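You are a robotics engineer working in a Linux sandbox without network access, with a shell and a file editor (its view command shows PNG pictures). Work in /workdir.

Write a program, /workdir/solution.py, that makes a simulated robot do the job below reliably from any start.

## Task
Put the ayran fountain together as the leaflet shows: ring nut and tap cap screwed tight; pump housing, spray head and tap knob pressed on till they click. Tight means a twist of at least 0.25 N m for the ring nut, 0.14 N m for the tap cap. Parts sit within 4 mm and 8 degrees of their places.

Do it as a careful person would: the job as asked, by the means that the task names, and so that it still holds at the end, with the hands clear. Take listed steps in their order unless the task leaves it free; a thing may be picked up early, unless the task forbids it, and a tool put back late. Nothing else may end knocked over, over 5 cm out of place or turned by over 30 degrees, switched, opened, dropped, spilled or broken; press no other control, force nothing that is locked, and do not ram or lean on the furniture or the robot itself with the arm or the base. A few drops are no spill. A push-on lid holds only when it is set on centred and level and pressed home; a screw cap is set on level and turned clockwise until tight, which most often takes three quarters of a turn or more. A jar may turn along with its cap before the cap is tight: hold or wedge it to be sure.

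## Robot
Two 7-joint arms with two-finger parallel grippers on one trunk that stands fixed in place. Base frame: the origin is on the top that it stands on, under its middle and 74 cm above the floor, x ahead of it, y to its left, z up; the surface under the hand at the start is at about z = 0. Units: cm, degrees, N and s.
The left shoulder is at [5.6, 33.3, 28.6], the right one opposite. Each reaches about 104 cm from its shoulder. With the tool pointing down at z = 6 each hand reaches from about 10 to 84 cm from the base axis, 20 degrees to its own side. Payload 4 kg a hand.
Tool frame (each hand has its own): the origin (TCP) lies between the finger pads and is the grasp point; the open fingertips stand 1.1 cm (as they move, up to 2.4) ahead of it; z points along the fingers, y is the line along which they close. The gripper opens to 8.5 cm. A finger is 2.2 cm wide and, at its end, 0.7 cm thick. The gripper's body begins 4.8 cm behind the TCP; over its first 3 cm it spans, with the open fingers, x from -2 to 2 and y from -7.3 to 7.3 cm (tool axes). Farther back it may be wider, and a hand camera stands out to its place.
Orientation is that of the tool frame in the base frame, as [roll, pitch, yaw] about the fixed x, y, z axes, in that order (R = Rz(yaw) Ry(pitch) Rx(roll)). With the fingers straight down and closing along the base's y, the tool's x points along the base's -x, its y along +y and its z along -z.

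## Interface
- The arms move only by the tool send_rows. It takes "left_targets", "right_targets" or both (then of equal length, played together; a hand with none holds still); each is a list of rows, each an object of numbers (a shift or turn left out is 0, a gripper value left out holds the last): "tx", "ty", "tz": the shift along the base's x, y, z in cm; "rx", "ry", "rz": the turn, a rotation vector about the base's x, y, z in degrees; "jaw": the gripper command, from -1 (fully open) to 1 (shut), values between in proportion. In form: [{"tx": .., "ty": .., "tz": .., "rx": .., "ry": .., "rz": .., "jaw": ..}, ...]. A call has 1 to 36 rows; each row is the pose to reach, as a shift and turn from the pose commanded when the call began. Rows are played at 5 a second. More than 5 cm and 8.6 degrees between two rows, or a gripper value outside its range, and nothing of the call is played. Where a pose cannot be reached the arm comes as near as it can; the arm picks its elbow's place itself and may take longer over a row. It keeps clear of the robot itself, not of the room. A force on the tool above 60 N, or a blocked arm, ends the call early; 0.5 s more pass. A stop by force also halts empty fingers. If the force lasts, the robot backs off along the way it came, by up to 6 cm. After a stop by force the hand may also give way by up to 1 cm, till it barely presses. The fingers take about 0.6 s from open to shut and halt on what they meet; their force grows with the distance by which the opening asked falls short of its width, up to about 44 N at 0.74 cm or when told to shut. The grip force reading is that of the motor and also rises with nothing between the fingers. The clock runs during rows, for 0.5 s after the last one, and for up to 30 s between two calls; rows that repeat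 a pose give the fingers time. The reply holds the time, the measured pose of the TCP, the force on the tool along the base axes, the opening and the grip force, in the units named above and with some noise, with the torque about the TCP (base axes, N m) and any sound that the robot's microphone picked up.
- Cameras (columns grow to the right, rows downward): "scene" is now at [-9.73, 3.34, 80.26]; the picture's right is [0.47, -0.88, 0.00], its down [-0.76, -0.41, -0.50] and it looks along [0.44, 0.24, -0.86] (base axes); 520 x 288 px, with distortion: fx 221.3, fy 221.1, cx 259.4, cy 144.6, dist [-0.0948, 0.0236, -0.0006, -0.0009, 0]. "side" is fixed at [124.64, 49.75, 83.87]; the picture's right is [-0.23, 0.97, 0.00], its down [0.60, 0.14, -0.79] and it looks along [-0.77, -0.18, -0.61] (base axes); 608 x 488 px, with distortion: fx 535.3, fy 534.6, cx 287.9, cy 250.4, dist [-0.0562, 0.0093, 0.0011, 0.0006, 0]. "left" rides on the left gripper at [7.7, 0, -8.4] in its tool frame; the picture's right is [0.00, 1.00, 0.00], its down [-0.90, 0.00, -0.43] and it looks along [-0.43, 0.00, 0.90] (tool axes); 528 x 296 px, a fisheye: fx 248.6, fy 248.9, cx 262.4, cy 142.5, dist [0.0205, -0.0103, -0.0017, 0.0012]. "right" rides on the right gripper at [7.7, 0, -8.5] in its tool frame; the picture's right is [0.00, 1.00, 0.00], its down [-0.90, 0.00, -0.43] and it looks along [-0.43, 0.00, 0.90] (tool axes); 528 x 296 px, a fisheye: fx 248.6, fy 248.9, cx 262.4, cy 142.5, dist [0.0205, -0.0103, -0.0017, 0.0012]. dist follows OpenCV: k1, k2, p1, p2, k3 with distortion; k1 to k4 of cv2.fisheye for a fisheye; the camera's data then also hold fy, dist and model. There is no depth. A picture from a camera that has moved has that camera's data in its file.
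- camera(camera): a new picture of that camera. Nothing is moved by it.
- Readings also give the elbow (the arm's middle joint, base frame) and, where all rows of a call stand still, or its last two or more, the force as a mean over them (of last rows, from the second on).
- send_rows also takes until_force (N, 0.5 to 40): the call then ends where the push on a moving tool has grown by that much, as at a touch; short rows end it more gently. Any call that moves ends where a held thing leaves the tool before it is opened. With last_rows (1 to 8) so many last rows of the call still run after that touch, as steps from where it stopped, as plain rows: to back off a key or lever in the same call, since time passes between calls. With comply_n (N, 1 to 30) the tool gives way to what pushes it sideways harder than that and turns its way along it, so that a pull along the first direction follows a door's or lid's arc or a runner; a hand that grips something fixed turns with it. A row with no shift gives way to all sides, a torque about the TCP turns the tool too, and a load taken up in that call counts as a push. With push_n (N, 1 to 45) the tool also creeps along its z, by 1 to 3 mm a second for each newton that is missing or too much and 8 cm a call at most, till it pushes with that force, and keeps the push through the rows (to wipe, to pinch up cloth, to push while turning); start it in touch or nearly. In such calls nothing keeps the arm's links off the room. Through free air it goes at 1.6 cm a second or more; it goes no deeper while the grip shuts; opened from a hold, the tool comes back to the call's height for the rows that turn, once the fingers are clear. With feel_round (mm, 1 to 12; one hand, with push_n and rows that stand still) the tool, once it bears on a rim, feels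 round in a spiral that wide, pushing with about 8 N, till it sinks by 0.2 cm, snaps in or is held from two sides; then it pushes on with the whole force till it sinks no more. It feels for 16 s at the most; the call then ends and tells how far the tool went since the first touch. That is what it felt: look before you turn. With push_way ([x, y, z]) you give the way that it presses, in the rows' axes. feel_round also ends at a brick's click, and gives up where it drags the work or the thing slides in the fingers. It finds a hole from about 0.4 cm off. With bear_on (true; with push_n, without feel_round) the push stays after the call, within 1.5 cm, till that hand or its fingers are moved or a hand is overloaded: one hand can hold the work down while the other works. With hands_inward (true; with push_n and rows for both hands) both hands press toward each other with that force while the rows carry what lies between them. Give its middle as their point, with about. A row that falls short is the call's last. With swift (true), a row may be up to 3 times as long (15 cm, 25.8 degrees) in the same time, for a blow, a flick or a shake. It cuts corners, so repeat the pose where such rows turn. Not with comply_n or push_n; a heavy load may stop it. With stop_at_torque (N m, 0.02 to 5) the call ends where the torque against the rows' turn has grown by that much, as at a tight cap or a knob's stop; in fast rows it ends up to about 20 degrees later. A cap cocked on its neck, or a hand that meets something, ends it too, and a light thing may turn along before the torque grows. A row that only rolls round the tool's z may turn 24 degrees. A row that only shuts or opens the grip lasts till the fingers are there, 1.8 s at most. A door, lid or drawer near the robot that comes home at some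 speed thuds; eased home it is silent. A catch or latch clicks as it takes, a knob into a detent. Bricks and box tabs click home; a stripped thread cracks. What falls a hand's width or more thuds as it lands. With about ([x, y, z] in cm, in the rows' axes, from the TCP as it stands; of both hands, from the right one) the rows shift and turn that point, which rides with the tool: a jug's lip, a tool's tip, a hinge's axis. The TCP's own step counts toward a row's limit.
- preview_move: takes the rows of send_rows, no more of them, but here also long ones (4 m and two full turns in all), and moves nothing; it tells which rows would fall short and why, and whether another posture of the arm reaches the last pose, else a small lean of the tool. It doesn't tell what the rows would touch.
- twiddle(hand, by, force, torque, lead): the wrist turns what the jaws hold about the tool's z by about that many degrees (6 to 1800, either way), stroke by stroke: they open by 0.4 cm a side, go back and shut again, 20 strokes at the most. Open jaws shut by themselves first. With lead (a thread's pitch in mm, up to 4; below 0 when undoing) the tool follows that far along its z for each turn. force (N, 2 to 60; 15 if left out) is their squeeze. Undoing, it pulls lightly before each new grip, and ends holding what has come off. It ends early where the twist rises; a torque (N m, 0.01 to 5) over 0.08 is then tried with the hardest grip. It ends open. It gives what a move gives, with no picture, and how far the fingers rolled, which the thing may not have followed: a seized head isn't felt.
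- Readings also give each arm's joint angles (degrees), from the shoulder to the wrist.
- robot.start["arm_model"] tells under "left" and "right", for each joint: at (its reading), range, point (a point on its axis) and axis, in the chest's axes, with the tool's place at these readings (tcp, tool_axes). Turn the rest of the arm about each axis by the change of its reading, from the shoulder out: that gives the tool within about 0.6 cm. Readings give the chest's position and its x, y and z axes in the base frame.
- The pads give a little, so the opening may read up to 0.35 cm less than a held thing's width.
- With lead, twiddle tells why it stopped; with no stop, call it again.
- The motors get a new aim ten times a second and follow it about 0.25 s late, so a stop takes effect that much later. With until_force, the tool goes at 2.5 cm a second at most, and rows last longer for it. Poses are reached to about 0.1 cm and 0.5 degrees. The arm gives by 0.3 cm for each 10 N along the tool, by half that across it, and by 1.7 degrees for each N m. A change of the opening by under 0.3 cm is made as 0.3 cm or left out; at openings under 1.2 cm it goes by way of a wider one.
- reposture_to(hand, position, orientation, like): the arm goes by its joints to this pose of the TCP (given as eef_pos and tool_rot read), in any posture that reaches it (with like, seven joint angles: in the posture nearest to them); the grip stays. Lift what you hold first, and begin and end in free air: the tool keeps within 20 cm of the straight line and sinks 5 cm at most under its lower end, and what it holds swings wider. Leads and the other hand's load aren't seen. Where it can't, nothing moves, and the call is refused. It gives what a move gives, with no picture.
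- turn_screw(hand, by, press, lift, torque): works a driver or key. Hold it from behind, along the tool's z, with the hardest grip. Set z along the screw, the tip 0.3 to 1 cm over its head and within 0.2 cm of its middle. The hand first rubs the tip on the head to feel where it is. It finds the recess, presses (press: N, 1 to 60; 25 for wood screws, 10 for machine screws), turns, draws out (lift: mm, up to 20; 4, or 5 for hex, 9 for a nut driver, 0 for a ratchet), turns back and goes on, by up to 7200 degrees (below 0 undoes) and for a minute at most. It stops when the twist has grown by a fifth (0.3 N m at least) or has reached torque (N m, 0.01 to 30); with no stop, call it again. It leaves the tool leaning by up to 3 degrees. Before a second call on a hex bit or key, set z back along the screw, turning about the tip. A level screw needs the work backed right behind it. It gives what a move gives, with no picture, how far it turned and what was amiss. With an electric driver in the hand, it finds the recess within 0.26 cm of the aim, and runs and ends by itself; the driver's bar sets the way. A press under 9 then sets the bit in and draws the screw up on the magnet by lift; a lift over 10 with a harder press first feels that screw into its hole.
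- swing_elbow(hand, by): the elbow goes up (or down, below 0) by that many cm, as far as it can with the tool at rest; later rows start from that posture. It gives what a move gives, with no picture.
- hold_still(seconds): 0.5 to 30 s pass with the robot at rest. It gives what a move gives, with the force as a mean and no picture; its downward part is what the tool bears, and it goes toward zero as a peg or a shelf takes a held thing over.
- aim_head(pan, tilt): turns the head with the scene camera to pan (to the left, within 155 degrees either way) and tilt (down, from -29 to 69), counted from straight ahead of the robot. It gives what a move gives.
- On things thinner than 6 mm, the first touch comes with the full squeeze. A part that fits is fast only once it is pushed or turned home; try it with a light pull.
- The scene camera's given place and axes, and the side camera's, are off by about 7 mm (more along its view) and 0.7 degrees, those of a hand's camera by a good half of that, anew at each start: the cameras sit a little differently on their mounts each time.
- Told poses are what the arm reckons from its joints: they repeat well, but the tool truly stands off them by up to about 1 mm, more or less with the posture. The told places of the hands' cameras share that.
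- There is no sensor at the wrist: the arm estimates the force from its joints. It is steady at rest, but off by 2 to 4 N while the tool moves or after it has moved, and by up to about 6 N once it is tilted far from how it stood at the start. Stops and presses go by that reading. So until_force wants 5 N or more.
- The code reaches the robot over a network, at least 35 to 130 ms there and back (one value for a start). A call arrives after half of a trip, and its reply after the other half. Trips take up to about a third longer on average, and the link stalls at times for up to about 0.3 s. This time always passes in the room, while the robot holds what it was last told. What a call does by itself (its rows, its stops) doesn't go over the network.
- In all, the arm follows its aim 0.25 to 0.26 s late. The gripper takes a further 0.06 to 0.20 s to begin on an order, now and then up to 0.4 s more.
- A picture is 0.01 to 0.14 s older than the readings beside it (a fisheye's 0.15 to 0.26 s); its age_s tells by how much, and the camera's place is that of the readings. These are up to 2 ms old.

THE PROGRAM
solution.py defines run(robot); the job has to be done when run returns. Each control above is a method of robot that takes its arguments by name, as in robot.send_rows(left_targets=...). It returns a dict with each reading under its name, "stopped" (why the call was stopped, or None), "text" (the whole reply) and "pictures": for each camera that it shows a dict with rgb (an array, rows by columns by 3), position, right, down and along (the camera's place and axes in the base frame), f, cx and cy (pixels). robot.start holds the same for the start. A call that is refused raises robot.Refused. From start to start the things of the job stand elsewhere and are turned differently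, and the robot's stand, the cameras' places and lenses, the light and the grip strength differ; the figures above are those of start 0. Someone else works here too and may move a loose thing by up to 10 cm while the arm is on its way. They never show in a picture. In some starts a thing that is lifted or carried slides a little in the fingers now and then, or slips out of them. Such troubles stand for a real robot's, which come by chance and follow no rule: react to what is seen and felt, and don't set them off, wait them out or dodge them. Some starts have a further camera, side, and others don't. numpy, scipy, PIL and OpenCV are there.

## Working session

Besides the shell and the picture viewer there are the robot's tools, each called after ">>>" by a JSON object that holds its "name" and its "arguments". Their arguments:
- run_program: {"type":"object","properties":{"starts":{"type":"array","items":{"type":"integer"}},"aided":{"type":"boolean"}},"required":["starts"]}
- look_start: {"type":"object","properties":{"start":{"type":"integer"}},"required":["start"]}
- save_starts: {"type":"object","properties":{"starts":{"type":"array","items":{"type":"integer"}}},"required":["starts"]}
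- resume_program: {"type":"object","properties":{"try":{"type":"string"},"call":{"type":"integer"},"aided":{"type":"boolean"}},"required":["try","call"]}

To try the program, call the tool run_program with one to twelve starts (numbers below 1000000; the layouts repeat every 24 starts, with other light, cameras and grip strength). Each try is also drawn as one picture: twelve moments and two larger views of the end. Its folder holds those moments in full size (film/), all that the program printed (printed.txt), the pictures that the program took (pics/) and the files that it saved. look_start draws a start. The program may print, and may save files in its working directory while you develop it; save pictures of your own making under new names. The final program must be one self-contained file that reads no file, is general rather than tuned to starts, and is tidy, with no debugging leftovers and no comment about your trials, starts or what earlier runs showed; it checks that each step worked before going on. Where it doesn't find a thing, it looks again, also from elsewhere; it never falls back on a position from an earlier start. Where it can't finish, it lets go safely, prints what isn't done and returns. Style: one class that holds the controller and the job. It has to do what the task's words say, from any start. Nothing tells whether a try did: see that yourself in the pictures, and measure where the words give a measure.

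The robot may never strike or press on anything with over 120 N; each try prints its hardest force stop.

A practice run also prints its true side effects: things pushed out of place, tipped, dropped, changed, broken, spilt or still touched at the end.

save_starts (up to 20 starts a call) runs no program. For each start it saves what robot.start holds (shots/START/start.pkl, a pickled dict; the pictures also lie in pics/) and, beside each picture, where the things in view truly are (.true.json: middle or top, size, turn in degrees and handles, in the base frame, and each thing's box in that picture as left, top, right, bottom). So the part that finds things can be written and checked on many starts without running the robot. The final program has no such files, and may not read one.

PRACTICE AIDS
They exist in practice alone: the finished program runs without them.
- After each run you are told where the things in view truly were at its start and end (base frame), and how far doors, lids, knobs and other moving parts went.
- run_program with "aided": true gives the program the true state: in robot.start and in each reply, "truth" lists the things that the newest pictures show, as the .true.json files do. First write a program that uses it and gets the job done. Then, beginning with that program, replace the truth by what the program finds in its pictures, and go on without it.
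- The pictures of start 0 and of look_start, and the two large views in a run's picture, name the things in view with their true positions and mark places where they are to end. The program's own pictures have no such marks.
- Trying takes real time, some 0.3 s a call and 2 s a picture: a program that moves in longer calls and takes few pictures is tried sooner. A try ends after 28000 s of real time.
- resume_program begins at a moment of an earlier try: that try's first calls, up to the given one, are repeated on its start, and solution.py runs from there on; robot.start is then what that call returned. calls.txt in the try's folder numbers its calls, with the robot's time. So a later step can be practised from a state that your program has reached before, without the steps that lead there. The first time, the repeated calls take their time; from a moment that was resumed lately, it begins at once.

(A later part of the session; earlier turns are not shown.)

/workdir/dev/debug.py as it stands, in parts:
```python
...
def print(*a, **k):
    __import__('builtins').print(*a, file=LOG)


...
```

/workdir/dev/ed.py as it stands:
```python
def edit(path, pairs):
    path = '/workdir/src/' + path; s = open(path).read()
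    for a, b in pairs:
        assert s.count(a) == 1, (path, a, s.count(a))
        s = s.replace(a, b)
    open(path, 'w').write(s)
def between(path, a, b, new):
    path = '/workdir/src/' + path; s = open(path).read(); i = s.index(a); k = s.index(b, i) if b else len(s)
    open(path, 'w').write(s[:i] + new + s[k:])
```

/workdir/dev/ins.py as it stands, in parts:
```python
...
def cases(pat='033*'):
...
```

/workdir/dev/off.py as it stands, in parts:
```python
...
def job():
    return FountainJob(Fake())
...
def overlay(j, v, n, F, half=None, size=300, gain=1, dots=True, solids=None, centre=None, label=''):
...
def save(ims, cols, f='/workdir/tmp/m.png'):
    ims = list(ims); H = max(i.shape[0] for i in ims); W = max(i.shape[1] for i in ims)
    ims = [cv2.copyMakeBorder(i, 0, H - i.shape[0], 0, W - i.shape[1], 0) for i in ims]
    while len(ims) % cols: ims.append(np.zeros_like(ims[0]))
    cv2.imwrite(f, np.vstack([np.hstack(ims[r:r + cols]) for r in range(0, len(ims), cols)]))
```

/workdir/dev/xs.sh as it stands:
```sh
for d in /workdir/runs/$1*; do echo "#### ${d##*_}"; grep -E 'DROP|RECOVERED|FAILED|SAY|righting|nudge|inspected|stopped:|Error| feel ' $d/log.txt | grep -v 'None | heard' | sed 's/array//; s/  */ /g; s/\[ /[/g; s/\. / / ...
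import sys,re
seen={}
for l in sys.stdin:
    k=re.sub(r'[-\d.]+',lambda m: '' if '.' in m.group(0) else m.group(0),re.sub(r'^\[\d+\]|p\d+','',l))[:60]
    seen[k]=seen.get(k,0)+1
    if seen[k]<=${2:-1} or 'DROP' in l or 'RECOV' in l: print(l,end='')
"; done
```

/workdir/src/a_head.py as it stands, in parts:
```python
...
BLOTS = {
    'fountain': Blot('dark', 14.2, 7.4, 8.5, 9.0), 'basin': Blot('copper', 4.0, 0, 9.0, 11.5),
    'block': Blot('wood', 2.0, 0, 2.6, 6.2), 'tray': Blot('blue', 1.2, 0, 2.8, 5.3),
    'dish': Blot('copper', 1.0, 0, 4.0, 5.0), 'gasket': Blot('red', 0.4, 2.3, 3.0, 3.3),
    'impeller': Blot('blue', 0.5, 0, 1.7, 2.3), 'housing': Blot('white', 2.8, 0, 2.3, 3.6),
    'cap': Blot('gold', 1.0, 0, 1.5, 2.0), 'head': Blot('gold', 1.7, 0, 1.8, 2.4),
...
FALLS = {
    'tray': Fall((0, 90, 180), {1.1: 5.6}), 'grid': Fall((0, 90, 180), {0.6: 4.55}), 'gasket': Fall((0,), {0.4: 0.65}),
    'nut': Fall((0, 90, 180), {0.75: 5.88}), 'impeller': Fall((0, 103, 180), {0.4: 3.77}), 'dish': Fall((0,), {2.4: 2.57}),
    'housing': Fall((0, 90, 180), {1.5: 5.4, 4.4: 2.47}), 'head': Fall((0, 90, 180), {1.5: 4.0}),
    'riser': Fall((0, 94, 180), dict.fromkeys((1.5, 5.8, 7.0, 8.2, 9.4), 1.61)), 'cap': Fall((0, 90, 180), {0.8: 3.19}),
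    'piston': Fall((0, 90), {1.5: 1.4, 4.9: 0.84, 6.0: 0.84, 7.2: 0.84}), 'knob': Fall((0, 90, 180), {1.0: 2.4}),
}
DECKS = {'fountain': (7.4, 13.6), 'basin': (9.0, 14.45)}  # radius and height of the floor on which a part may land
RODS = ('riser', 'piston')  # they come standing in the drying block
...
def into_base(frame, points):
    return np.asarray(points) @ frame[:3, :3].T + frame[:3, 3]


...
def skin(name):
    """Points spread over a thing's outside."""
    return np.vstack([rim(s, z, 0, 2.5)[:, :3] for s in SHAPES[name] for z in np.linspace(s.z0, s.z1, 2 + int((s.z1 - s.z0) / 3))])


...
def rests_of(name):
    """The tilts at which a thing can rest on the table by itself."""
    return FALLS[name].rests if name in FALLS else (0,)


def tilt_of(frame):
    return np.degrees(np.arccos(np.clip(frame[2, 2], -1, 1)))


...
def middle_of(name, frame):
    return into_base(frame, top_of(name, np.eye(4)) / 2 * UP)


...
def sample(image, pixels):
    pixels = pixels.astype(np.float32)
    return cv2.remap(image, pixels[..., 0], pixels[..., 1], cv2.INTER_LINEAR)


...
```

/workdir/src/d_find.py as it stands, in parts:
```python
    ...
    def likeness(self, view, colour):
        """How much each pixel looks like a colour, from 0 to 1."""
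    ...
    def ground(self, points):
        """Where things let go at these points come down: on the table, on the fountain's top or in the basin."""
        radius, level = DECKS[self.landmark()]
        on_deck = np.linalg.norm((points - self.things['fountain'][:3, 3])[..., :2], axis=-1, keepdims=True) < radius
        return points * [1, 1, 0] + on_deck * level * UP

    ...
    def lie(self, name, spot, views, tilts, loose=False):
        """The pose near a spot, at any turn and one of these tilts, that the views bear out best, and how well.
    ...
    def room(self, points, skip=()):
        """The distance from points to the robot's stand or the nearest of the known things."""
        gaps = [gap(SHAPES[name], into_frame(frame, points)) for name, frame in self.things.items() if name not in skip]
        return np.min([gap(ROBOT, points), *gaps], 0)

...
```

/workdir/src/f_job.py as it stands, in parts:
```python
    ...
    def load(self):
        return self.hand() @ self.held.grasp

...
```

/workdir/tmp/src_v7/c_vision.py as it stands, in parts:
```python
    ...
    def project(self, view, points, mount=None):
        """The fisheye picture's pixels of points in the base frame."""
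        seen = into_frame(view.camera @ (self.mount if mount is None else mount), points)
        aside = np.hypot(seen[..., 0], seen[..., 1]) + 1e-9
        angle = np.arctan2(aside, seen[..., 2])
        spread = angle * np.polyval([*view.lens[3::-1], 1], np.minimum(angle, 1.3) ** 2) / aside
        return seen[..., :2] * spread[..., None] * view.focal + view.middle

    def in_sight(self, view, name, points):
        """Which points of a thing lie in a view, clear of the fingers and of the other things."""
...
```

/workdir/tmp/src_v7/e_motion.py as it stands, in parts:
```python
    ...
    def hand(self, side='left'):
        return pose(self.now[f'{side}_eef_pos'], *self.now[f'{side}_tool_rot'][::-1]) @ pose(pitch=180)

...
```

```bash
cd /workdir && dev/xs.sh 041 2 | cut -c1-170
```

```text
#### start312
RECOVERED tray (([51.3, 49.9, 7.9]), 10.0, 0)
DROP tray s (([39.9, 25.2, 1.2]), -5.0, 0) rel [14.7 -0 1.2]
[64] SAY tray: dropped
[82] insp tray p27 s0.92 tilt 0 at [39.88 25.29 1.2 ] true [39.9, 25.2, 2.3] 0
RECOVERED grid (([51.7, 61.1, 7.5]), 7.0, 0)
DROP grid s (([40.1, 25.1, 2.6]), -5.0, 0) rel [14.9 -0.1 2.6]
[104] SAY grid: dropped
[120] insp grid p41 s0.88 tilt 0 at [40.05 25.2 2.6 ] true [40.1, 25.1, 3.6] 0
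RECOVERED gasket (([40.5, 44.1, 8.1]), -11.0, 0)
DROP gasket b (([23.8, 31.1, 13.2]), -65.0, 31) rel [-1.8 4.5 13.2]
[145] SAY gasket: dropped
[169] insp gasket p55 s0.88 tilt 30 at [23.75 31.11 0 ] true [23.8, 31.1, 15.3] 31
[169] righting gasket 30 cost 1.1 least 1.1 (0, 0.4, 5, ([0.3]), array([26., 33., 18., -95., -39., 10.]), array([41., 42., 3., -180., -10., 0.]))
[202] insp gasket p63 s0.87 tilt 0 at [41.03 44.13 0 ] true [41.1, 44.1, 0.4] 0
RECOVERED gasket (([41.2, 44.2, 8 ]), -172.0, 0)
DROP gasket s (([25.3, 26.5, 15.7]), -207.0, 4) rel [0.1 0 15.7]
[222] SAY gasket: dropped
[246] insp gasket p76 s0.91 tilt 4 at [25.26 26.57 0 ] true [25.3, 26.5, 16.4] 4
RECOVERED basin (([34.5496066 , -4.38481571, 1.9 ]), -11.0, 0)
RECOVERED nut (([36.2, 54.2, 8 ]), 34.0, 0)
DROP nut b (([26 , 31.8, 14.7]), -19.0, 0) rel [0.3 5.4 14.7]
[315] SAY nut: dropped
[335] insp nut p102 s0.54 tilt 0 at [25.91 31.89 14.45] true [26.0, 31.8, 15.5] 0
[346] insp nut p105 s0.55 tilt 0 at [25.9 31.9 14.45] true [26.0, 31.8, 15.5] 0
[383] insp nut p116 s0.56 tilt 90 at [31.3 31.85 0 ] true [26.0, 31.8, 15.5] 0
[414] insp nut p126 s0.56 tilt 146 at [40.52 71.34 0 ] true [26.0, 31.8, 15.5] 0
[414] righting nut 146 cost 50 least 0 None
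[414] nudge nut 73.1 [37.6 69.2 3.3 -91.6 16.4 2.6 -6.2]
[439] insp nut p131 s0.62 tilt 173 at [40.56 71.23 0 ] true [26.0, 31.8, 15.5] 0
[439] righting nut 173 cost 23.8 least 23.8 (180, 0.75, -20, ([10.3]), array([41., 71., 4., -156., -25., -7.]), array([37., 54., 2., -150., -24., 0.])
[453] feel nut 3.0041639204925317
[471] insp nut p139 s0.47 tilt 144 at [36.82 53.92 0 ] true [26.0, 31.8, 15.5] 0
[517] insp nut p153 s0.69 tilt 105 at [30.93 32.13 0 ] true [26.0, 31.8, 15.5] 0
[517] righting nut 105 cost 50 least 0 None
[517] nudge nut 340.1 [33.8 28.5 2.4 672.6 -22.1 -40.9 79.1]
[517] SAY nut: there is no room for the fingers where it lies
[552] insp nut p162 s0.50 tilt 140 at [36.74 53.93 0 ] true [26.0, 31.8, 15.5] 0
[589] insp nut p173 s0.31 tilt 90 at [28.8 29.21 0 ] true [26.0, 31.8, 15.5] 0
[607] SAY nut: the nut is nowhere to be seen
RECOVERED nut (([25.8, 31.2, 22.7]), -19.0, 0)
DROP nut s (([25.2, 26.5, 15.3]), 66.0, 0) rel [-0 0 15.3]
[645] SAY nut: dropped
[669] insp nut p199 s0.87 tilt 0 at [25.14 26.61 15.3 ] true [25.2, 26.5, 16.0] 0
[678] twiddle stopped: the twist at the wrist rose to the torque asked for | heard None
RECOVERED impeller (([33.6, 63.5, 8 ]), -3.0, 0)
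DROP impeller b (([28.3, 29.9, 14.4]), -82.0, 26) rel [2.8 3.7 14.4]
[707] SAY impeller: dropped
[729] insp impeller p213 s0.84 tilt 27 at [28.31 29.91 0 ] true [28.3, 29.9, 16.3] 26
[729] righting impeller 27 cost 1.6 least 1.5 (0, 0.4, 0, ([0.4]), array([29., 30., 18., -132., -13., -0.]), array([35., -4., 3., -270., 13., -0.]))
[768] insp impeller p221 s0.84 tilt 0 at [34.49 -4.2 0 ] true [34.5, -4.3, 0.9] 0
RECOVERED impeller (([34.6, -4.3, 8 ]), -217.0, 0)
DROP impeller s (([25.2, 26.5, 16.9]), -184.0, 0) rel [-0 0 16.9]
[788] SAY impeller: dropped
[812] insp impeller p234 s0.72 tilt 0 at [25.18 26.6 16.9 ] true [25.2, 26.5, 17.8] 0
[842] insp housing p241 s0.87 tilt 0 at [36.7 53.93 0 ] true [36.7, 53.9, 2.6] 0
RECOVERED housing (([36.8, 53.9, 8 ]), 8.0, 0)
DROP housing b (([27.7, 32.3, 13.5]), -179.0, 108) rel [2 6 13.5]
[862] SAY housing: dropped
[880] insp housing p254 s0.79 tilt 108 at [27.64 32.38 0 ] true [27.7, 32.3, 17.4] 108
[880] righting housing 108 cost 5.8 least 3.8 (20, 1.5, 20, ([2.]), array([27., 32., 19., -120., -24., 0.]), array([42., 70., 3., -30., 64., -0.]))
[920] insp housing p262 s0.86 tilt 0 at [40.13 71.46 0 ] true [40.2, 71.5, 2.6] 0
RECOVERED housing (([45 , 74.3, 7.9]), 50.0, 0)
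DROP housing s (([25.2, 26.5, 16.4]), -10.0, 0) rel [-0 0 16.4]
[967] SAY housing: dropped
[991] insp housing p281 s0.91 tilt 0 at [25.17 26.62 16.45] true [25.2, 26.5, 19.1] 0
[998] send_rows stopped: stopped in row 8 (left hand): the force on the tool changed by as much as was asked; the commanded pose now lies on the row's
RECOVERED riser (([23.4, 48.5, 8.2]), -23.0, 0)
DROP riser s (([25.2, 26.5, 19.4]), -33.0, 0) rel [-0 0 19.4]
[1021] SAY riser: dropped
[1047] insp riser p295 s0.82 tilt 0 at [25.16 26.59 19.35] true [25.2, 26.5, 24.6] 0
RECOVERED dish (([23.5, 63.7, 8 ]), -3.0, 0)
DROP dish s (([25.2, 26.5, 23.4]), -76.0, 0) rel [-0 0 23.4]
[1076] SAY dish: dropped
[1100] insp dish p309 s0.87 tilt 0 at [25.19 26.59 23.35] true [25.2, 26.5, 25.1] 0
RECOVERED head (([32.3, 70.8, 8 ]), 2.0, 0)
DROP head b (([26.8, 30.9, 14.5]), -63.0, 6) rel [1.2 4.5 14.5]
[1129] SAY head: dropped
[1151] insp head p323 s0.69 tilt 6 at [26.8 30.93 0 ] true [26.8, 30.9, 16.2] 6
[1151] righting head 6 cost 3.6 least 3.6 (0, 1.5, -10, ([2.4]), array([27., 31., 18., -112., -19., 2.]), array([36., 54., 3., -150., -13., 0.]))
[1181] insp head p331 s0.91 tilt 0 at [36.04 54.18 0 ] true [36.1, 54.2, 1.4] 0
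RECOVERED head (([36.1, 54.2, 8 ]), -101.0, 0)
DROP head s (([25.2, 26.4, 29.4]), -168.0, 4) rel [-0 -0.1 29.4]
[1201] SAY head: dropped
[1227] insp head p344 s0.67 tilt 31 at [25.01 26.45 0 ] true [25.2, 26.4, 30.9] 4
[1227] righting head 31 cost 0.8 least 0.7 (0, 1.5, 5, ([0.2]), array([25., 26., 33., -165., -10., -8.]), array([34., -4., 3., -180., 20., 0.]))
[1264] insp head p352 s0.88 tilt 0 at [35.63 -4.22 0 ] true [35.7, -4.3, 1.4] 0
RECOVERED head (([35.8, -4.3, 7.9]), -180.0, 0)
[1288] send_rows stopped: stopped in row 10 (left hand): the force on the tool changed by as much as was asked; the commanded pose now lies on the row
RECOVERED piston (([24.5, 52.4, 8.5]), -23.0, 0)
RECOVERED cap (([52 , 71.5, 8 ]), -27.0, 0)
DROP cap b (([25.7, 33 , 14.7]), -120.0, 0) rel [-0.1 6.5 14.7]
[1339] SAY cap: dropped
[1359] insp cap p381 s0.53 tilt 0 at [25.51 32.92 14.45] true [25.7, 33.0, 15.5] 0
[1394] insp cap p392 s0.53 tilt 90 at [23.28 45.52 0 ] true [25.7, 33.0, 15.5] 0
[1404] insp cap p395 s0.79 tilt 96 at [37.94 24.95 0 ] true [25.7, 33.0, 15.5] 0
[1404] righting cap 96 cost 50 least 0 None
[1404] nudge cap 245.6 [35.1 23.4 3.7 90.4 28.7 51.1 31.3]
[1404] SAY cap: there is no room for the fingers where it lies
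[1422] insp cap p401 s0.43 tilt 90 at [40.22 25.8 0 ] true [25.7, 33.0, 15.5] 0
[1429] insp cap p404 s0.49 tilt 0 at [25.66 32.92 14.45] true [25.7, 33.0, 15.5] 0
[1466] righting cap 90 cost 50 least 0 None
[1466] nudge cap 215.8 [34.9 23.5 3.7 418.1 43.7 31.5 20.6]
[1466] SAY cap: there is no room for the fingers where it lies
[1486] insp cap p421 s0.51 tilt 89 at [39.47 25.02 0 ] true [25.7, 33.0, 15.5] 0
[1502] insp cap p427 s0.64 tilt 86 at [41.99 27.1 0 ] true [25.7, 33.0, 15.5] 0
[1502] righting cap 86 cost 4.7 least 3.9 (0, 0.8, 9, ([3.3]), array([44., 27., 6., -174., -33., -18.]), array([41., 71., 2., -30., 52., -0.]))
[1509] SAY cap: the fingers did not close on it
[1527] insp cap p433 s0.42 tilt 105 at [40.32 25.39 0 ] true [25.7, 33.0, 15.5] 0
[1538] insp cap p437 s0.00 tilt 90 at [-6 24.55 0 ] true [25.7, 33.0, 15.5] 0
[1586] SAY cap: the cap is nowhere to be seen
FAILED fit cap (([25.7, 33 , 14.7]), -120.0, 0)
[1610] insp knob p458 s1.00 tilt 0 at [38 78.51 0 ] true [38.0, 78.5, 1.2] 0
RECOVERED knob (([38 , 78.5, 8 ]), -9.0, 0)
DROP knob b (([30.1, 27.5, 14.6]), 23.0, 90) rel [4.8 1.4 14.6]
[1631] SAY knob: dropped
[1649] insp knob p471 s0.85 tilt 81 at [29.96 27.59 0 ] true [30.1, 27.5, 15.9] 90
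[1649] righting knob 81 cost 5.9 least 5.1 (0, 1.0, 20, ([4.]), array([31., 28., 18., -166., -20., 0.]), array([39., 78., 2., -30., 61., -0.]))
[1688] insp knob p479 s1.00 tilt 0 at [38.05 78.36 0 ] true [38.1, 78.4, 1.2] 0
RECOVERED knob (([38.1, 78.4, 7.9]), -222.0, 0)
DROP knob s (([39.8, 25.4, 22 ]), 56.0, 0) rel [14.6 0.2 22 ]
[1711] SAY knob: dropped
[1729] insp knob p492 s0.82 tilt 29 at [39.82 25.55 0 ] true [39.8, 25.4, 23.2] 0
[1729] righting knob 29 cost 2.0 least 1.9 (0, 1.0, 5, ([1.3]), array([40., 25., 25., -264., -8., -7.]), array([34., -4., 3., -180., 20., 0.]))
[1766] insp knob p500 s1.00 tilt 0 at [36.12 -4.54 0 ] true [36.1, -4.6, 1.2] 0
RECOVERED knob (([36.2, -4.6, 8 ]), -229.0, 0)
[1790] send_rows stopped: stopped in row 8 (left hand): the force on the tool changed by as much as was asked; the commanded pose now lies on the row'
#### start313
RECOVERED tray (([49.4, 44.6, 7.9]), -1.0, 0)
[57] send_rows stopped: stopped in row 10 (left hand): the held thing left the tool; the commanded pose is now the measured one | heard thud
[57] SAY tray: it slipped out of the fingers
[81] insp tray p25 s0.75 tilt 0 at [47.24 37.18 0 ] true [47.3, 37.3, 1.1] 0
RECOVERED tray (([48.3, 37.3, 7.9]), 6.0, 0)
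[100] send_rows stopped: stopped in row 6 (left hand): the held thing left the tool; the commanded pose is now the measured one | heard thud
[100] SAY tray: it slipped out of the fingers
[124] insp tray p38 s0.79 tilt 0 at [52.24 24.32 0 ] true [52.3, 24.4, 1.1] 0
RECOVERED tray (([53.3, 24.4, 7.9]), 1.0, 0)
RECOVERED grid (([50 , 57.8, 7.5]), 15.0, 0)
DROP grid s (([38.9, 25.3, 2.6]), 2.0, 0) rel [14.7 -0.1 2.6]
[169] SAY grid: dropped
[185] insp grid p60 s0.71 tilt 180 at [39.08 25.26 0 ] true [38.9, 25.3, 3.6] 0
[185] righting grid 180 cost 50 least 0 None
[185] nudge grid 39.0 [38 31.2 4.1 248.6 2.2 -36.3 297.6]
[204] insp grid p65 s0.82 tilt 0 at [39.01 25.23 2.6 ] true [39.0, 25.3, 3.6] 0
RECOVERED grid (([41.1, 25.3, 10.2]), -1.0, 0)
RECOVERED gasket (([39.2, 41.3, 7.9]), -9.0, 0)
DROP gasket b (([31.8, 38.5, 0 ]), -217.0, 180) rel [7.6 13.1 0 ]
[248] SAY gasket: dropped
[270] insp gasket p87 s0.89 tilt 0 at [31.74 38.45 0 ] true [31.8, 38.5, 0.4] 180
RECOVERED gasket (([31.7, 38.6, 8 ]), -218.0, 180)
DROP gasket s (([24.1, 25.4, 15.5]), -172.0, 174) rel [-0.1 0 15.5]
[288] SAY gasket: dropped
[314] insp gasket p100 s0.87 tilt 5 at [24.09 25.32 0 ] true [24.1, 25.4, 16.3] 174
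[339] SAY basin: it is not between the fingers
[357] insp basin p110 s0.81 tilt 0 at [22.9 0.81 0 ] true [25.5, 1.7, 3.0] 0
RECOVERED basin (([23.74709985, -2.07903402, 1.9 ]), 19.0, 0)
RECOVERED nut (([39.5, 54.9, 8 ]), -1.0, 0)
DROP nut b (([28.7, 28.2, 14.7]), -66.0, 0) rel [4.5 2.8 14.7]
[425] SAY nut: dropped
[443] insp nut p137 s0.51 tilt 0 at [28.56 28.15 14.45] true [28.7, 28.2, 15.5] 0
[452] insp nut p140 s0.53 tilt 90 at [29.6 45.59 0 ] true [28.7, 28.2, 15.5] 0
[489] insp nut p151 s0.50 tilt 84 at [29.26 49.01 0 ] true [28.7, 28.2, 15.5] 0
[515] insp nut p161 s0.68 tilt 89 at [32.42 27.66 0 ] true [28.7, 28.2, 15.5] 0
[515] righting nut 89 cost 50 least 0 None
[515] nudge nut 109.1 [30.8 31.4 7.4 258.8 -39.6 -30.2 339.8]
[515] SAY nut: there is no room for the fingers where it lies
[533] insp nut p167 s0.49 tilt 0 at [28.53 28.15 14.45] true [28.7, 28.2, 15.5] 0
[542] insp nut p170 s0.38 tilt 180 at [29.86 47.42 0 ] true [28.7, 28.2, 15.5] 0
[577] insp nut p181 s0.43 tilt 98 at [29.52 48.34 0 ] true [28.7, 28.2, 15.5] 0
[584] insp nut p184 s0.27 tilt 180 at [28.2 22.93 0 ] true [28.7, 28.2, 15.5] 0
[602] SAY nut: the nut is nowhere to be seen
[662] insp nut p211 s0.57 tilt 0 at [30.85 46.97 0 ] true [28.7, 28.2, 15.5] 0
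[669] SAY nut: the fingers did not close on it
[687] insp nut p219 s0.58 tilt 165 at [28.62 28.16 0 ] true [28.7, 28.2, 15.5] 0
[687] righting nut 165 cost 18.5 least 17.1 (90, 0.75, 9, ([10.4]), array([28., 28., 17., -302., -30., -9.]), array([30., -5., 4., -330., 47., -0.]))
[723] insp nut p226 s0.75 tilt 90 at [30.08 -6.41 0 ] true [30.2, -6.4, 3.0] 90
[723] righting nut 90 cost 0.5 least 0.2 (0, 0.75, 5, ([0.2]), array([32., -6., 4., -315., 48., 23.]), array([30., -5., 2., -120., -40., 0.]))
[754] insp nut p233 s0.78 tilt 0 at [29.8 -5.67 0 ] true [29.9, -5.6, 0.8] 0
RECOVERED nut (([29.8, -5.7, 7.9]), -236.0, 0)
DROP nut s (([24.2, 25.4, 15.3]), -206.0, 0) rel [0 0 15.3]
[775] SAY nut: dropped
FAILED fit nut (([24.2, 25.4, 15.3]), -206.0, 0)
[801] insp impeller p246 s0.84 tilt 0 at [34.45 63.34 0 ] true [34.4, 63.4, 0.9] 0
RECOVERED impeller (([34.5, 63.5, 8 ]), 1.0, 0)
DROP impeller b (([28 , 30.7, 14.7]), 54.0, 180) rel [3.8 5.3 14.7]
[822] SAY impeller: dropped
[840] insp impeller p259 s0.90 tilt 180 at [27.99 30.6 0 ] true [28.0, 30.7, 15.6] 180
[840] righting impeller 180 cost 17.1 least 16.4 (103, 0.4, 5, ([8.8]), array([28., 30., 18., -307., -34., 0.]), array([31., -5., 3., -330., 43., -0.]
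[870] insp impeller p266 s0.59 tilt 103 at [29.67 -5.89 0 ] true [29.8, -5.8, 1.8] 103
[870] righting impeller 103 cost 2.5 least 0.8 (20, 0.4, 0, ([0.]), array([29., -6., 3., -329., -41., 0.]), array([31., -5., 3., -330., 42., -0.]))
[878] send_rows stopped: stopped in row 4 (left hand): the held thing left the tool; the commanded pose is now the measured one | heard None
[878] SAY impeller: it slipped out of the fingers
[896] insp impeller p273 s0.79 tilt 180 at [26.08 -9.09 0 ] true [26.1, -9.1, 0.9] 180
[896] righting impeller 180 cost 8.0 least 7.2 (103, 0.4, 5, ([0.]), array([26., -10., 3., -237., -34., 0.]), array([31., -5., 3., -330., 43., -0.]))
[930] insp impeller p280 s0.72 tilt 94 at [29.72 -5.56 0 ] true [29.8, -5.5, 1.9] 93
[930] righting impeller 94 cost 2.6 least 0.1 (0, 0.4, 5, ([0.]), array([28., -6., 3., -330., -42., -0.]), array([48., 56., 2., -60., 52., -0.]))
[970] insp impeller p288 s0.81 tilt 0 at [47.74 57.33 -0 ] true [47.7, 57.4, 0.9] 0
RECOVERED impeller (([47.8, 57.3, 8 ]), 18.0, 0)
DROP impeller s (([24.2, 25.4, 16.9]), -47.0, 0) rel [0 0 16.9]
[993] SAY impeller: dropped
[1017] insp impeller p301 s0.72 tilt 0 at [24.19 25.39 16.9 ] true [24.2, 25.4, 17.8] 0
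RECOVERED housing (([40.3, 71.6, 8 ]), -6.0, 0)
DROP housing b (([27.8, 29.7, 14.7]), -44.0, 0) rel [3.6 4.3 14.7]
[1042] SAY housing: dropped
[1066] insp housing p315 s0.45 tilt 0 at [27.67 29.52 14.45] true [27.8, 29.7, 17.3] 0
[1072] insp housing p317 s0.42 tilt 119 at [9.93 44.79 0 ] true [27.8, 29.7, 17.3] 0
[1103] insp housing p327 s0.61 tilt 96 at [8.91 50.83 0 ] true [27.8, 29.7, 17.3] 0
[1103] righting housing 96 cost 13.1 least 12.9 (90, 1.5, 13, ([6.2]), array([9., 52., 3., -278., 9., 15.]), array([33., 64., 4., -210., 16., -0.]))
[1107] SAY housing: the fingers met something on their way to it
[1114] send_rows stopped: stopped in row 14 (left hand): the arm was blocked (upper arm on something outside); the commanded pose is now the measured 
[1114] SAY housing: the left hand did not get where it was sent
[1119] send_rows stopped: stopped in row 14 (left hand): the arm was blocked (upper arm on something outside); the commanded pose is now the measured 
[1119] SAY housing: the left hand did not get where it was sent
[1134] insp housing p334 s0.38 tilt 83 at [3.72 49.35 0 ] true [27.8, 29.7, 17.3] 0
[1142] insp housing p337 s0.43 tilt 90 at [1.85 42.96 0 ] true [27.8, 29.7, 17.3] 0
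[1180] insp housing p348 s0.50 tilt 0 at [27.7 29.55 14.45] true [27.8, 29.7, 17.3] 0
[1191] insp housing p351 s0.41 tilt 84 at [6.68 60.1 0 ] true [27.8, 29.7, 17.3] 0
[1218] insp housing p361 s0.27 tilt 90 at [7.4 72.38 0 ] true [27.8, 29.7, 17.3] 0
[1227] insp housing p364 s0.35 tilt 77 at [8 79.83 0 ] true [27.8, 29.7, 17.3] 0
[1227] SAY housing: the housing is nowhere to be seen
FAILED fit housing (([27.8, 29.7, 14.7]), -44.0, 0)
```

```bash
cd /workdir/dev && cat off.py ins.py | head -70
```

```text
import sys, glob, pickle, time, importlib
import numpy as np, cv2
np.set_printoptions(suppress=True, linewidth=160)
import os
def build(extra=()):
    parts = ['a_head', 'b_class', 'c_vision', 'd_find', 'e_motion', 'f_job']
    src = ''
    for p in parts:
        f = f'/workdir/src/{p}.py'
        if os.path.exists(f): src += open(f).read()
    return src
exec(compile(build(), 'built', 'exec'))
NAMES = {'fountain': 'ayran fountain', 'tray': 'drip tray', 'grid': 'drip grid', 'gasket': 'basin gasket', 'basin': 'copper basin', 'impeller': 'impeller', 'riser': 'riser tube', 'dish': 'froth dish', 'piston': 'tap piston', 'nut': 'ring nut', 'housing': 'pump housing', 'head': 'spray head', 'cap': 'tap cap', 'knob': 'tap knob', 'block': 'drying block'}
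def true_pose(T, n):
    t = T.get(NAMES[n])
    if t is None: return None
    f = t['yaw'] - 90 if n != 'block' else t['yaw'] - 90
    c = np.array([*t['centre'][:2], t['foot_top_z'][0]]) - heading(f) * {'fountain': 4.5, 'basin': 2.7}.get(n, 0)
    return pose(c, f)
class Fake:
    start = {}
    class Refused(Exception): pass
def job():
    return FountainJob(Fake())
def mount_of(x):
    m = np.eye(4); m[:3, :3] = Rotation.from_rotvec(x[3:6], degrees=True).as_matrix(); m[:3, 3] = x[:3]; return m
def load(j, pat):
    o = []
    for f in sorted(glob.glob(f'/workdir/runs/{pat}*.pkl')):
        p = pickle.load(open(f, 'rb'))
        if 'tcp' not in p: continue
        H = pose(p['tcp'], *p['rpy'][::-1]) @ pose(pitch=180)
        if 'mount' in p: j.mount = p['mount']
        v = j.view_of(p, H, p['width']); v.d = p; v.rgb = p['rgb']; v.name = f.split('/')[-1][:-4]; v.run = f.split('/')[-2]; o.append(v)
    return o
def overlay(j, v, n, F, half=None, size=300, gain=1, dots=True, solids=None, centre=None, label=''):
    pts, px, nr = j.edges_in(v, n, F, solids)
    allp = j.project(v, into_base(F, outline(solids or SHAPES[n], into_frame(F, j.eye(v)), 0.3)[:, :3]))
    u = (allp.min(0) + allp.max(0)) / 2 if centre is None else j.project(v, into_base(F, centre))
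    half = half or (allp.max(0) - allp.min(0)).max() / 2 + 8
    sc = size / 2 / half; x0, y0 = u - half
    im = cv2.warpAffine(v.rgb[..., ::-1].copy(), np.array([[sc, 0, -x0 * sc], [0, sc, -y0 * sc]]), (size, size), flags=cv2.INTER_CUBIC)
    if gain != 1: im = (255 * (im / 255.) ** (1 / gain)).astype(np.uint8)
    if dots:
        for q in (px - [x0, y0]) * sc: cv2.circle(im, (int(round(q[0] * 4)), int(round(q[1] * 4))), 4, (0, 255, 0), -1, cv2.LINE_AA, 2)
    cv2.putText(im, label or v.name[1:].replace('_left', ''), (3, 11), 0, 0.38, (0, 255, 255), 1)
    return im
def save(ims, cols, f='/workdir/tmp/m.png'):
    ims = list(ims); H = max(i.shape[0] for i in ims); W = max(i.shape[1] for i in ims)
    ims = [cv2.copyMakeBorder(i, 0, H - i.shape[0], 0, W - i.shape[1], 0) for i in ims]
    while len(ims) % cols: ims.append(np.zeros_like(ims[0]))
    cv2.imwrite(f, np.vstack([np.hstack(ims[r:r + cols]) for r in range(0, len(ims), cols)]))
from off import *
import re
def cases(pat='033*'):
    out=[]
    for run in sorted(glob.glob('/workdir/runs/'+pat)):
        log=open(run+'/log.txt').read(); run=run.split('/')[-1]; seen=set()
        for n,k,s,tl,at,tr,tt in re.findall(r'inspected (\w+) p(\d+) support ([\d.]+) tilt (\d+) at \[([^\]]*)\] true \[([^\]]*)\] (\d+)',log):
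            at=np.array(at.split(),float); tr=np.array(tr.split(','),float); key=(n,tuple(tr.round()),tuple((at/3).round()))
            if key in seen: continue
            seen.add(key); out.append((run,n,int(k),at,tr,int(tt),float(s)))
    return out
def views(j,run,k):
    vs=[v for q in (k-2,k-1,k) for v in load(j,f'{run}/p{q:03d}_')]
    vs=[v for v in vs if np.linalg.norm((v.hand-vs[-1].hand)[:2,3])<0.5]
    j.things=dict(vs[-1].d['things']); j.table=vs[-1].d['table']; return vs
if __name__=='__main__':
    ims=[]
    for run,n,k,at,tr,tt,s in cases():
```

```bash
cd /workdir/dev && python - <<'E'
from ed import *
edit('a_head.py', [("DECKS = {'fountain': (7.4, 13.6), 'basin': (9.0, 14.45)}", "DECKS = {'fountain': (7.4, 13.5), 'basin': (9.0, 14.7)}")])
E
cat > tint.py <<'E'
from ins import *
import multiprocessing as mp
cv2.setNumThreads(1)
def one(c):
    run,n,k,at,tr,tt,s=c; j=job()
    vs=[v for q in (k-2,k-1,k) for v in load(j,f'{run}/p{q:03d}_')]
    j.things=dict(vs[-1].d['things']); j.table=vs[-1].d['table']; j.placed=vs[-1].d['placed']
    vs=[v for v in vs if v.hand[2,3]<35.5 or tr[2]>10]
    if not vs: return
    g=j.things[n]; spot=g[:3,3] if tilt_of(g)<1 and g[2,3]>15 else j.ground(middle_of(n,g)); rests=rests_of(n)
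    F,sup=j.lie(n,spot,vs,{*rests,*range(20,min(rests[-1]+61,180),20)},True)
    P=into_base(F,skin(n)); t=[]
    for v in vs:
        keep=j.in_sight(v,n,P)
        if keep.any(): t+=list(sample(cv2.dilate(j.likeness(v,BLOTS[n].colour),np.ones((5,5))),j.project(v,P[keep])[None])[0])
    d=np.linalg.norm((middle_of(n,F)-tr)[:2])
    print(f"{'TRUE ' if d<1 else 'false'} {n:9s} sup {sup:.2f} (was {s:.2f}) tint {np.mean(t):.2f} pen {j.room(P,(n,)).min():.2f} tilt {tilt_of(F):.0f}/{tt} {run} p{k} {middle_of(n,F).round(1)}",flush=True)
if __name__=='__main__':
    C=[c for p in ('037*','038*','039*','041*') for c in cases(p) if c[1] in FALLS and c[1] not in RODS and c[6]>0.44]
    print(len(C))
    with mp.Pool(2) as p: p.map(one,C,1)
E
export OMP_NUM_THREADS=1 OPENBLAS_NUM_THREADS=1; timeout 570 python tint.py > ../tmp/tint.txt 2>&1; head -1 ../tmp/tint.txt; wc -l ../tmp/tint.txt; grep false ../tmp/tint.txt | sort -k2,2; grep TRUE ../tmp/tint.txt | sort -k8,8n | head -14;  grep TRUE ../tmp/tint.txt | sort -k10,10g | head -8; grep TRUE ../tmp/tint.txt | sort -k4,4g | head -12
```

```text
90
91 ../tmp/tint.txt
false cap       sup 0.53 (was 0.53) tint 0.19 pen -1.11 tilt 90/0 041_start312 p392 [23.3 45.5  1.6]
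false cap       sup 0.65 (was 0.64) tint 0.00 pen 0.23 tilt 86/0 041_start312 p427 [42.  27.1  5.2]
false cap       sup 0.78 (was 0.79) tint 0.00 pen -0.58 tilt 95/0 041_start312 p395 [37.9 25.   2.1]
false gasket    sup 0.83 (was 0.83) tint 1.00 pen 9.26 tilt 0/12 037_start286 p92 [48.7 37.9  0.4]
false housing   sup 0.38 (was 0.61) tint 0.87 pen 8.65 tilt 62/0 041_start313 p327 [10.5 50.6  3.5]
false impeller  sup 0.93 (was 0.93) tint 1.00 pen 2.74 tilt 180/4 037_start288 p175 [45.8 66.2  0.8]
false nut       sup 0.46 (was 0.47) tint 0.27 pen 5.46 tilt 143/0 041_start312 p139 [36.8 53.9  2. ]
false nut       sup 0.50 (was 0.50) tint 0.44 pen -0.97 tilt 84/0 041_start313 p151 [29.3 49.   4.7]
false nut       sup 0.52 (was 0.56) tint 0.22 pen 0.06 tilt 5/0 041_start312 p126 [40.6 71.3  2.1]
false nut       sup 0.53 (was 0.53) tint 0.52 pen -1.25 tilt 90/0 041_start313 p140 [29.6 45.6  2.9]
false nut       sup 0.56 (was 0.56) tint 0.94 pen -1.50 tilt 90/0 041_start312 p116 [31.3 31.8  4.1]
false nut       sup 0.68 (was 0.68) tint 0.90 pen -1.27 tilt 89/0 041_start313 p161 [32.4 27.7  8.4]
TRUE  housing   sup 0.80 (was 0.79) tint 0.66 pen -0.14 tilt 108/108 041_start312 p254 [27.6 32.4 17.5]
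TRUE  grid      sup 0.66 (was 0.66) tint 0.75 pen 5.97 tilt 0/0 037_start287 p64 [52.  58.2  1. ]
TRUE  housing   sup 0.83 (was 0.45) tint 0.76 pen -0.16 tilt 0/0 041_start313 p315 [27.7 29.6 17.3]
TRUE  grid      sup 0.67 (was 0.67) tint 0.78 pen 6.27 tilt 0/0 037_start286 p61 [51.5 58.4  1. ]
TRUE  grid      sup 0.74 (was 0.71) tint 0.80 pen -0.43 tilt 166/0 041_start313 p60 [38.1 25.2  1.9]
TRUE  grid      sup 0.70 (was 0.70) tint 0.81 pen 5.08 tilt 0/0 037_start287 p53 [50.4 57.2  1. ]
TRUE  housing   sup 0.91 (was 0.91) tint 0.81 pen 0.30 tilt 0/0 041_start312 p281 [25.2 26.6 19.1]
TRUE  knob      sup 0.87 (was 0.85) tint 0.81 pen 0.22 tilt 80/90 041_start312 p471 [30.  27.6 16. ]
TRUE  grid      sup 0.65 (was 0.65) tint 0.82 pen 7.70 tilt 0/0 037_start287 p76 [55.4 54.6  1. ]
TRUE  grid      sup 0.71 (was 0.71) tint 0.83 pen 8.44 tilt 0/0 037_start288 p73 [52.4 57.2  1. ]
TRUE  grid      sup 0.73 (was 0.73) tint 0.83 pen 5.84 tilt 0/0 037_start286 p73 [52.4 55.5  1. ]
TRUE  housing   sup 0.87 (was 0.87) tint 0.83 pen 6.26 tilt 0/0 041_start312 p241 [36.7 53.9  2.6]
TRUE  nut       sup 0.82 (was 0.51) tint 0.86 pen -0.06 tilt 0/0 041_start313 p137 [28.6 28.2 15.4]
TRUE  nut       sup 0.82 (was 0.58) tint 0.86 pen -0.04 tilt 0/0 041_start313 p219 [28.6 28.2 15.4]
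TRUE  grid      sup 0.74 (was 0.71) tint 0.80 pen -0.43 tilt 166/0 041_start313 p60 [38.1 25.2  1.9]
TRUE  housing   sup 0.87 (was 0.87) tint 0.90 pen -0.20 tilt 0/0 037_start287 p245 [47.3 73.6  2.6]
TRUE  impeller  sup 0.66 (was 0.90) tint 1.00 pen -0.18 tilt 0/180 041_start313 p259 [28.  30.6 17. ]
TRUE  cap       sup 0.88 (was 0.53) tint 0.90 pen -0.17 tilt 0/0 041_start312 p381 [25.6 33.  15.5]
TRUE  housing   sup 0.83 (was 0.45) tint 0.76 pen -0.16 tilt 0/0 041_start313 p315 [27.7 29.6 17.3]
TRUE  housing   sup 0.80 (was 0.79) tint 0.66 pen -0.14 tilt 108/108 041_start312 p254 [27.6 32.4 17.5]
TRUE  cap       sup 0.87 (was 0.50) tint 0.91 pen -0.12 tilt 0/0 041_start312 p424 [25.6 33.  15.5]
TRUE  nut       sup 0.87 (was 0.54) tint 0.93 pen -0.11 tilt 0/0 041_start312 p102 [25.9 31.9 15.4]
TRUE  impeller  sup 0.59 (was 0.59) tint 1.00 pen 19.72 tilt 103/103 041_start313 p266 [29.7 -5.9  1.7]
TRUE  grid      sup 0.65 (was 0.65) tint 0.82 pen 7.70 tilt 0/0 037_start287 p76 [55.4 54.6  1. ]
TRUE  tray      sup 0.65 (was 0.65) tint 1.00 pen 5.86 tilt 0/0 037_start286 p42 [51.  45.1  1.1]
TRUE  grid      sup 0.66 (was 0.66) tint 0.75 pen 5.97 tilt 0/0 037_start287 p64 [52.  58.2  1. ]
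TRUE  impeller  sup 0.66 (was 0.90) tint 1.00 pen -0.18 tilt 0/180 041_start313 p259 [28.  30.6 17. ]
TRUE  grid      sup 0.67 (was 0.67) tint 0.78 pen 6.27 tilt 0/0 037_start286 p61 [51.5 58.4  1. ]
TRUE  head      sup 0.67 (was 0.67) tint 0.97 pen 0.00 tilt 31/4 041_start312 p344 [25.  26.4 31.1]
TRUE  grid      sup 0.70 (was 0.70) tint 0.81 pen 5.08 tilt 0/0 037_start287 p53 [50.4 57.2  1. ]
TRUE  grid      sup 0.70 (was 0.70) tint 0.91 pen 6.23 tilt 0/0 037_start288 p61 [49.2 59.6  1. ]
TRUE  head      sup 0.70 (was 0.69) tint 0.91 pen 0.02 tilt 7/6 041_start312 p323 [26.8 30.9 16.2]
TRUE  tray      sup 0.70 (was 0.70) tint 0.99 pen 7.01 tilt 0/0 037_start286 p25 [51.7 44.1  1.1]
TRUE  grid      sup 0.71 (was 0.71) tint 0.83 pen 8.44 tilt 0/0 037_start288 p73 [52.4 57.2  1. ]
```

```bash
cd /workdir/dev && cat > t2.py <<'E'
from ins import *
j=job(); j.note=lambda *w: print(*w)
run,n,k='041_start313','impeller',259
vs=[v for q in (k-2,k-1,k) for v in load(j,f'{run}/p{q:03d}_')]
j.things=dict(vs[-1].d['things']); j.table=vs[-1].d['table']; j.placed=vs[-1].d['placed']
g=j.things[n]; print(g.round(2), [v.hand[:3,3].round() for v in vs]); rests=rests_of(n)
spot=j.ground(middle_of(n,g)); print(spot)
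F,sup=j.lie(n,spot,vs,{*rests,*range(20,min(rests[-1]+61,180),20)},True); print(F.round(2),sup)
save([overlay(j,v,n,F) for v in vs],3)
E
python t2.py; grep -B3 "inspected impeller p259" ../runs/041_start313/log.txt | cut -c1-200
```

```text
[[-0.    1.    0.   28.01]
 [ 1.    0.    0.   30.61]
 [-0.    0.   -1.   16.1 ]
 [ 0.    0.    0.    1.  ]] [array([28., 31., 24.]), array([28., 31., 24.]), array([28., 31., 24.])]
[28.01496211 30.61375075 14.7       ]
      lie [(0, 17.0, 0.66, 69), (0, 17.0, 0.66, 68), (180, 15.5, 0.76, 61), (103, 16.4, 0.31, -22)]
[[-0.69 -0.72  0.   27.99]
 [ 0.72 -0.69 -0.   30.6 ]
 [ 0.   -0.    1.   16.22]
 [ 0.    0.    0.    1.  ]] 0.6610113835918153
[836] travel left [  28.    30.6   24.1 -210.     0.     0. ] cost 17 gap 2.7
[838] travel left [  28.    30.6   24.1 -300.     0.     0. ] cost 17 gap 2.9
[840]       lie [(180, 15.7, 0.9, 86), (180, 15.7, 0.9, 86), (180, 15.7, 0.9, 86), (180, 15.7, 0.9, 86)]
[840] inspected impeller p259 support 0.90 tilt 180 at [27.99 30.6   0.  ] true [28.0, 30.7, 15.6] 180
```

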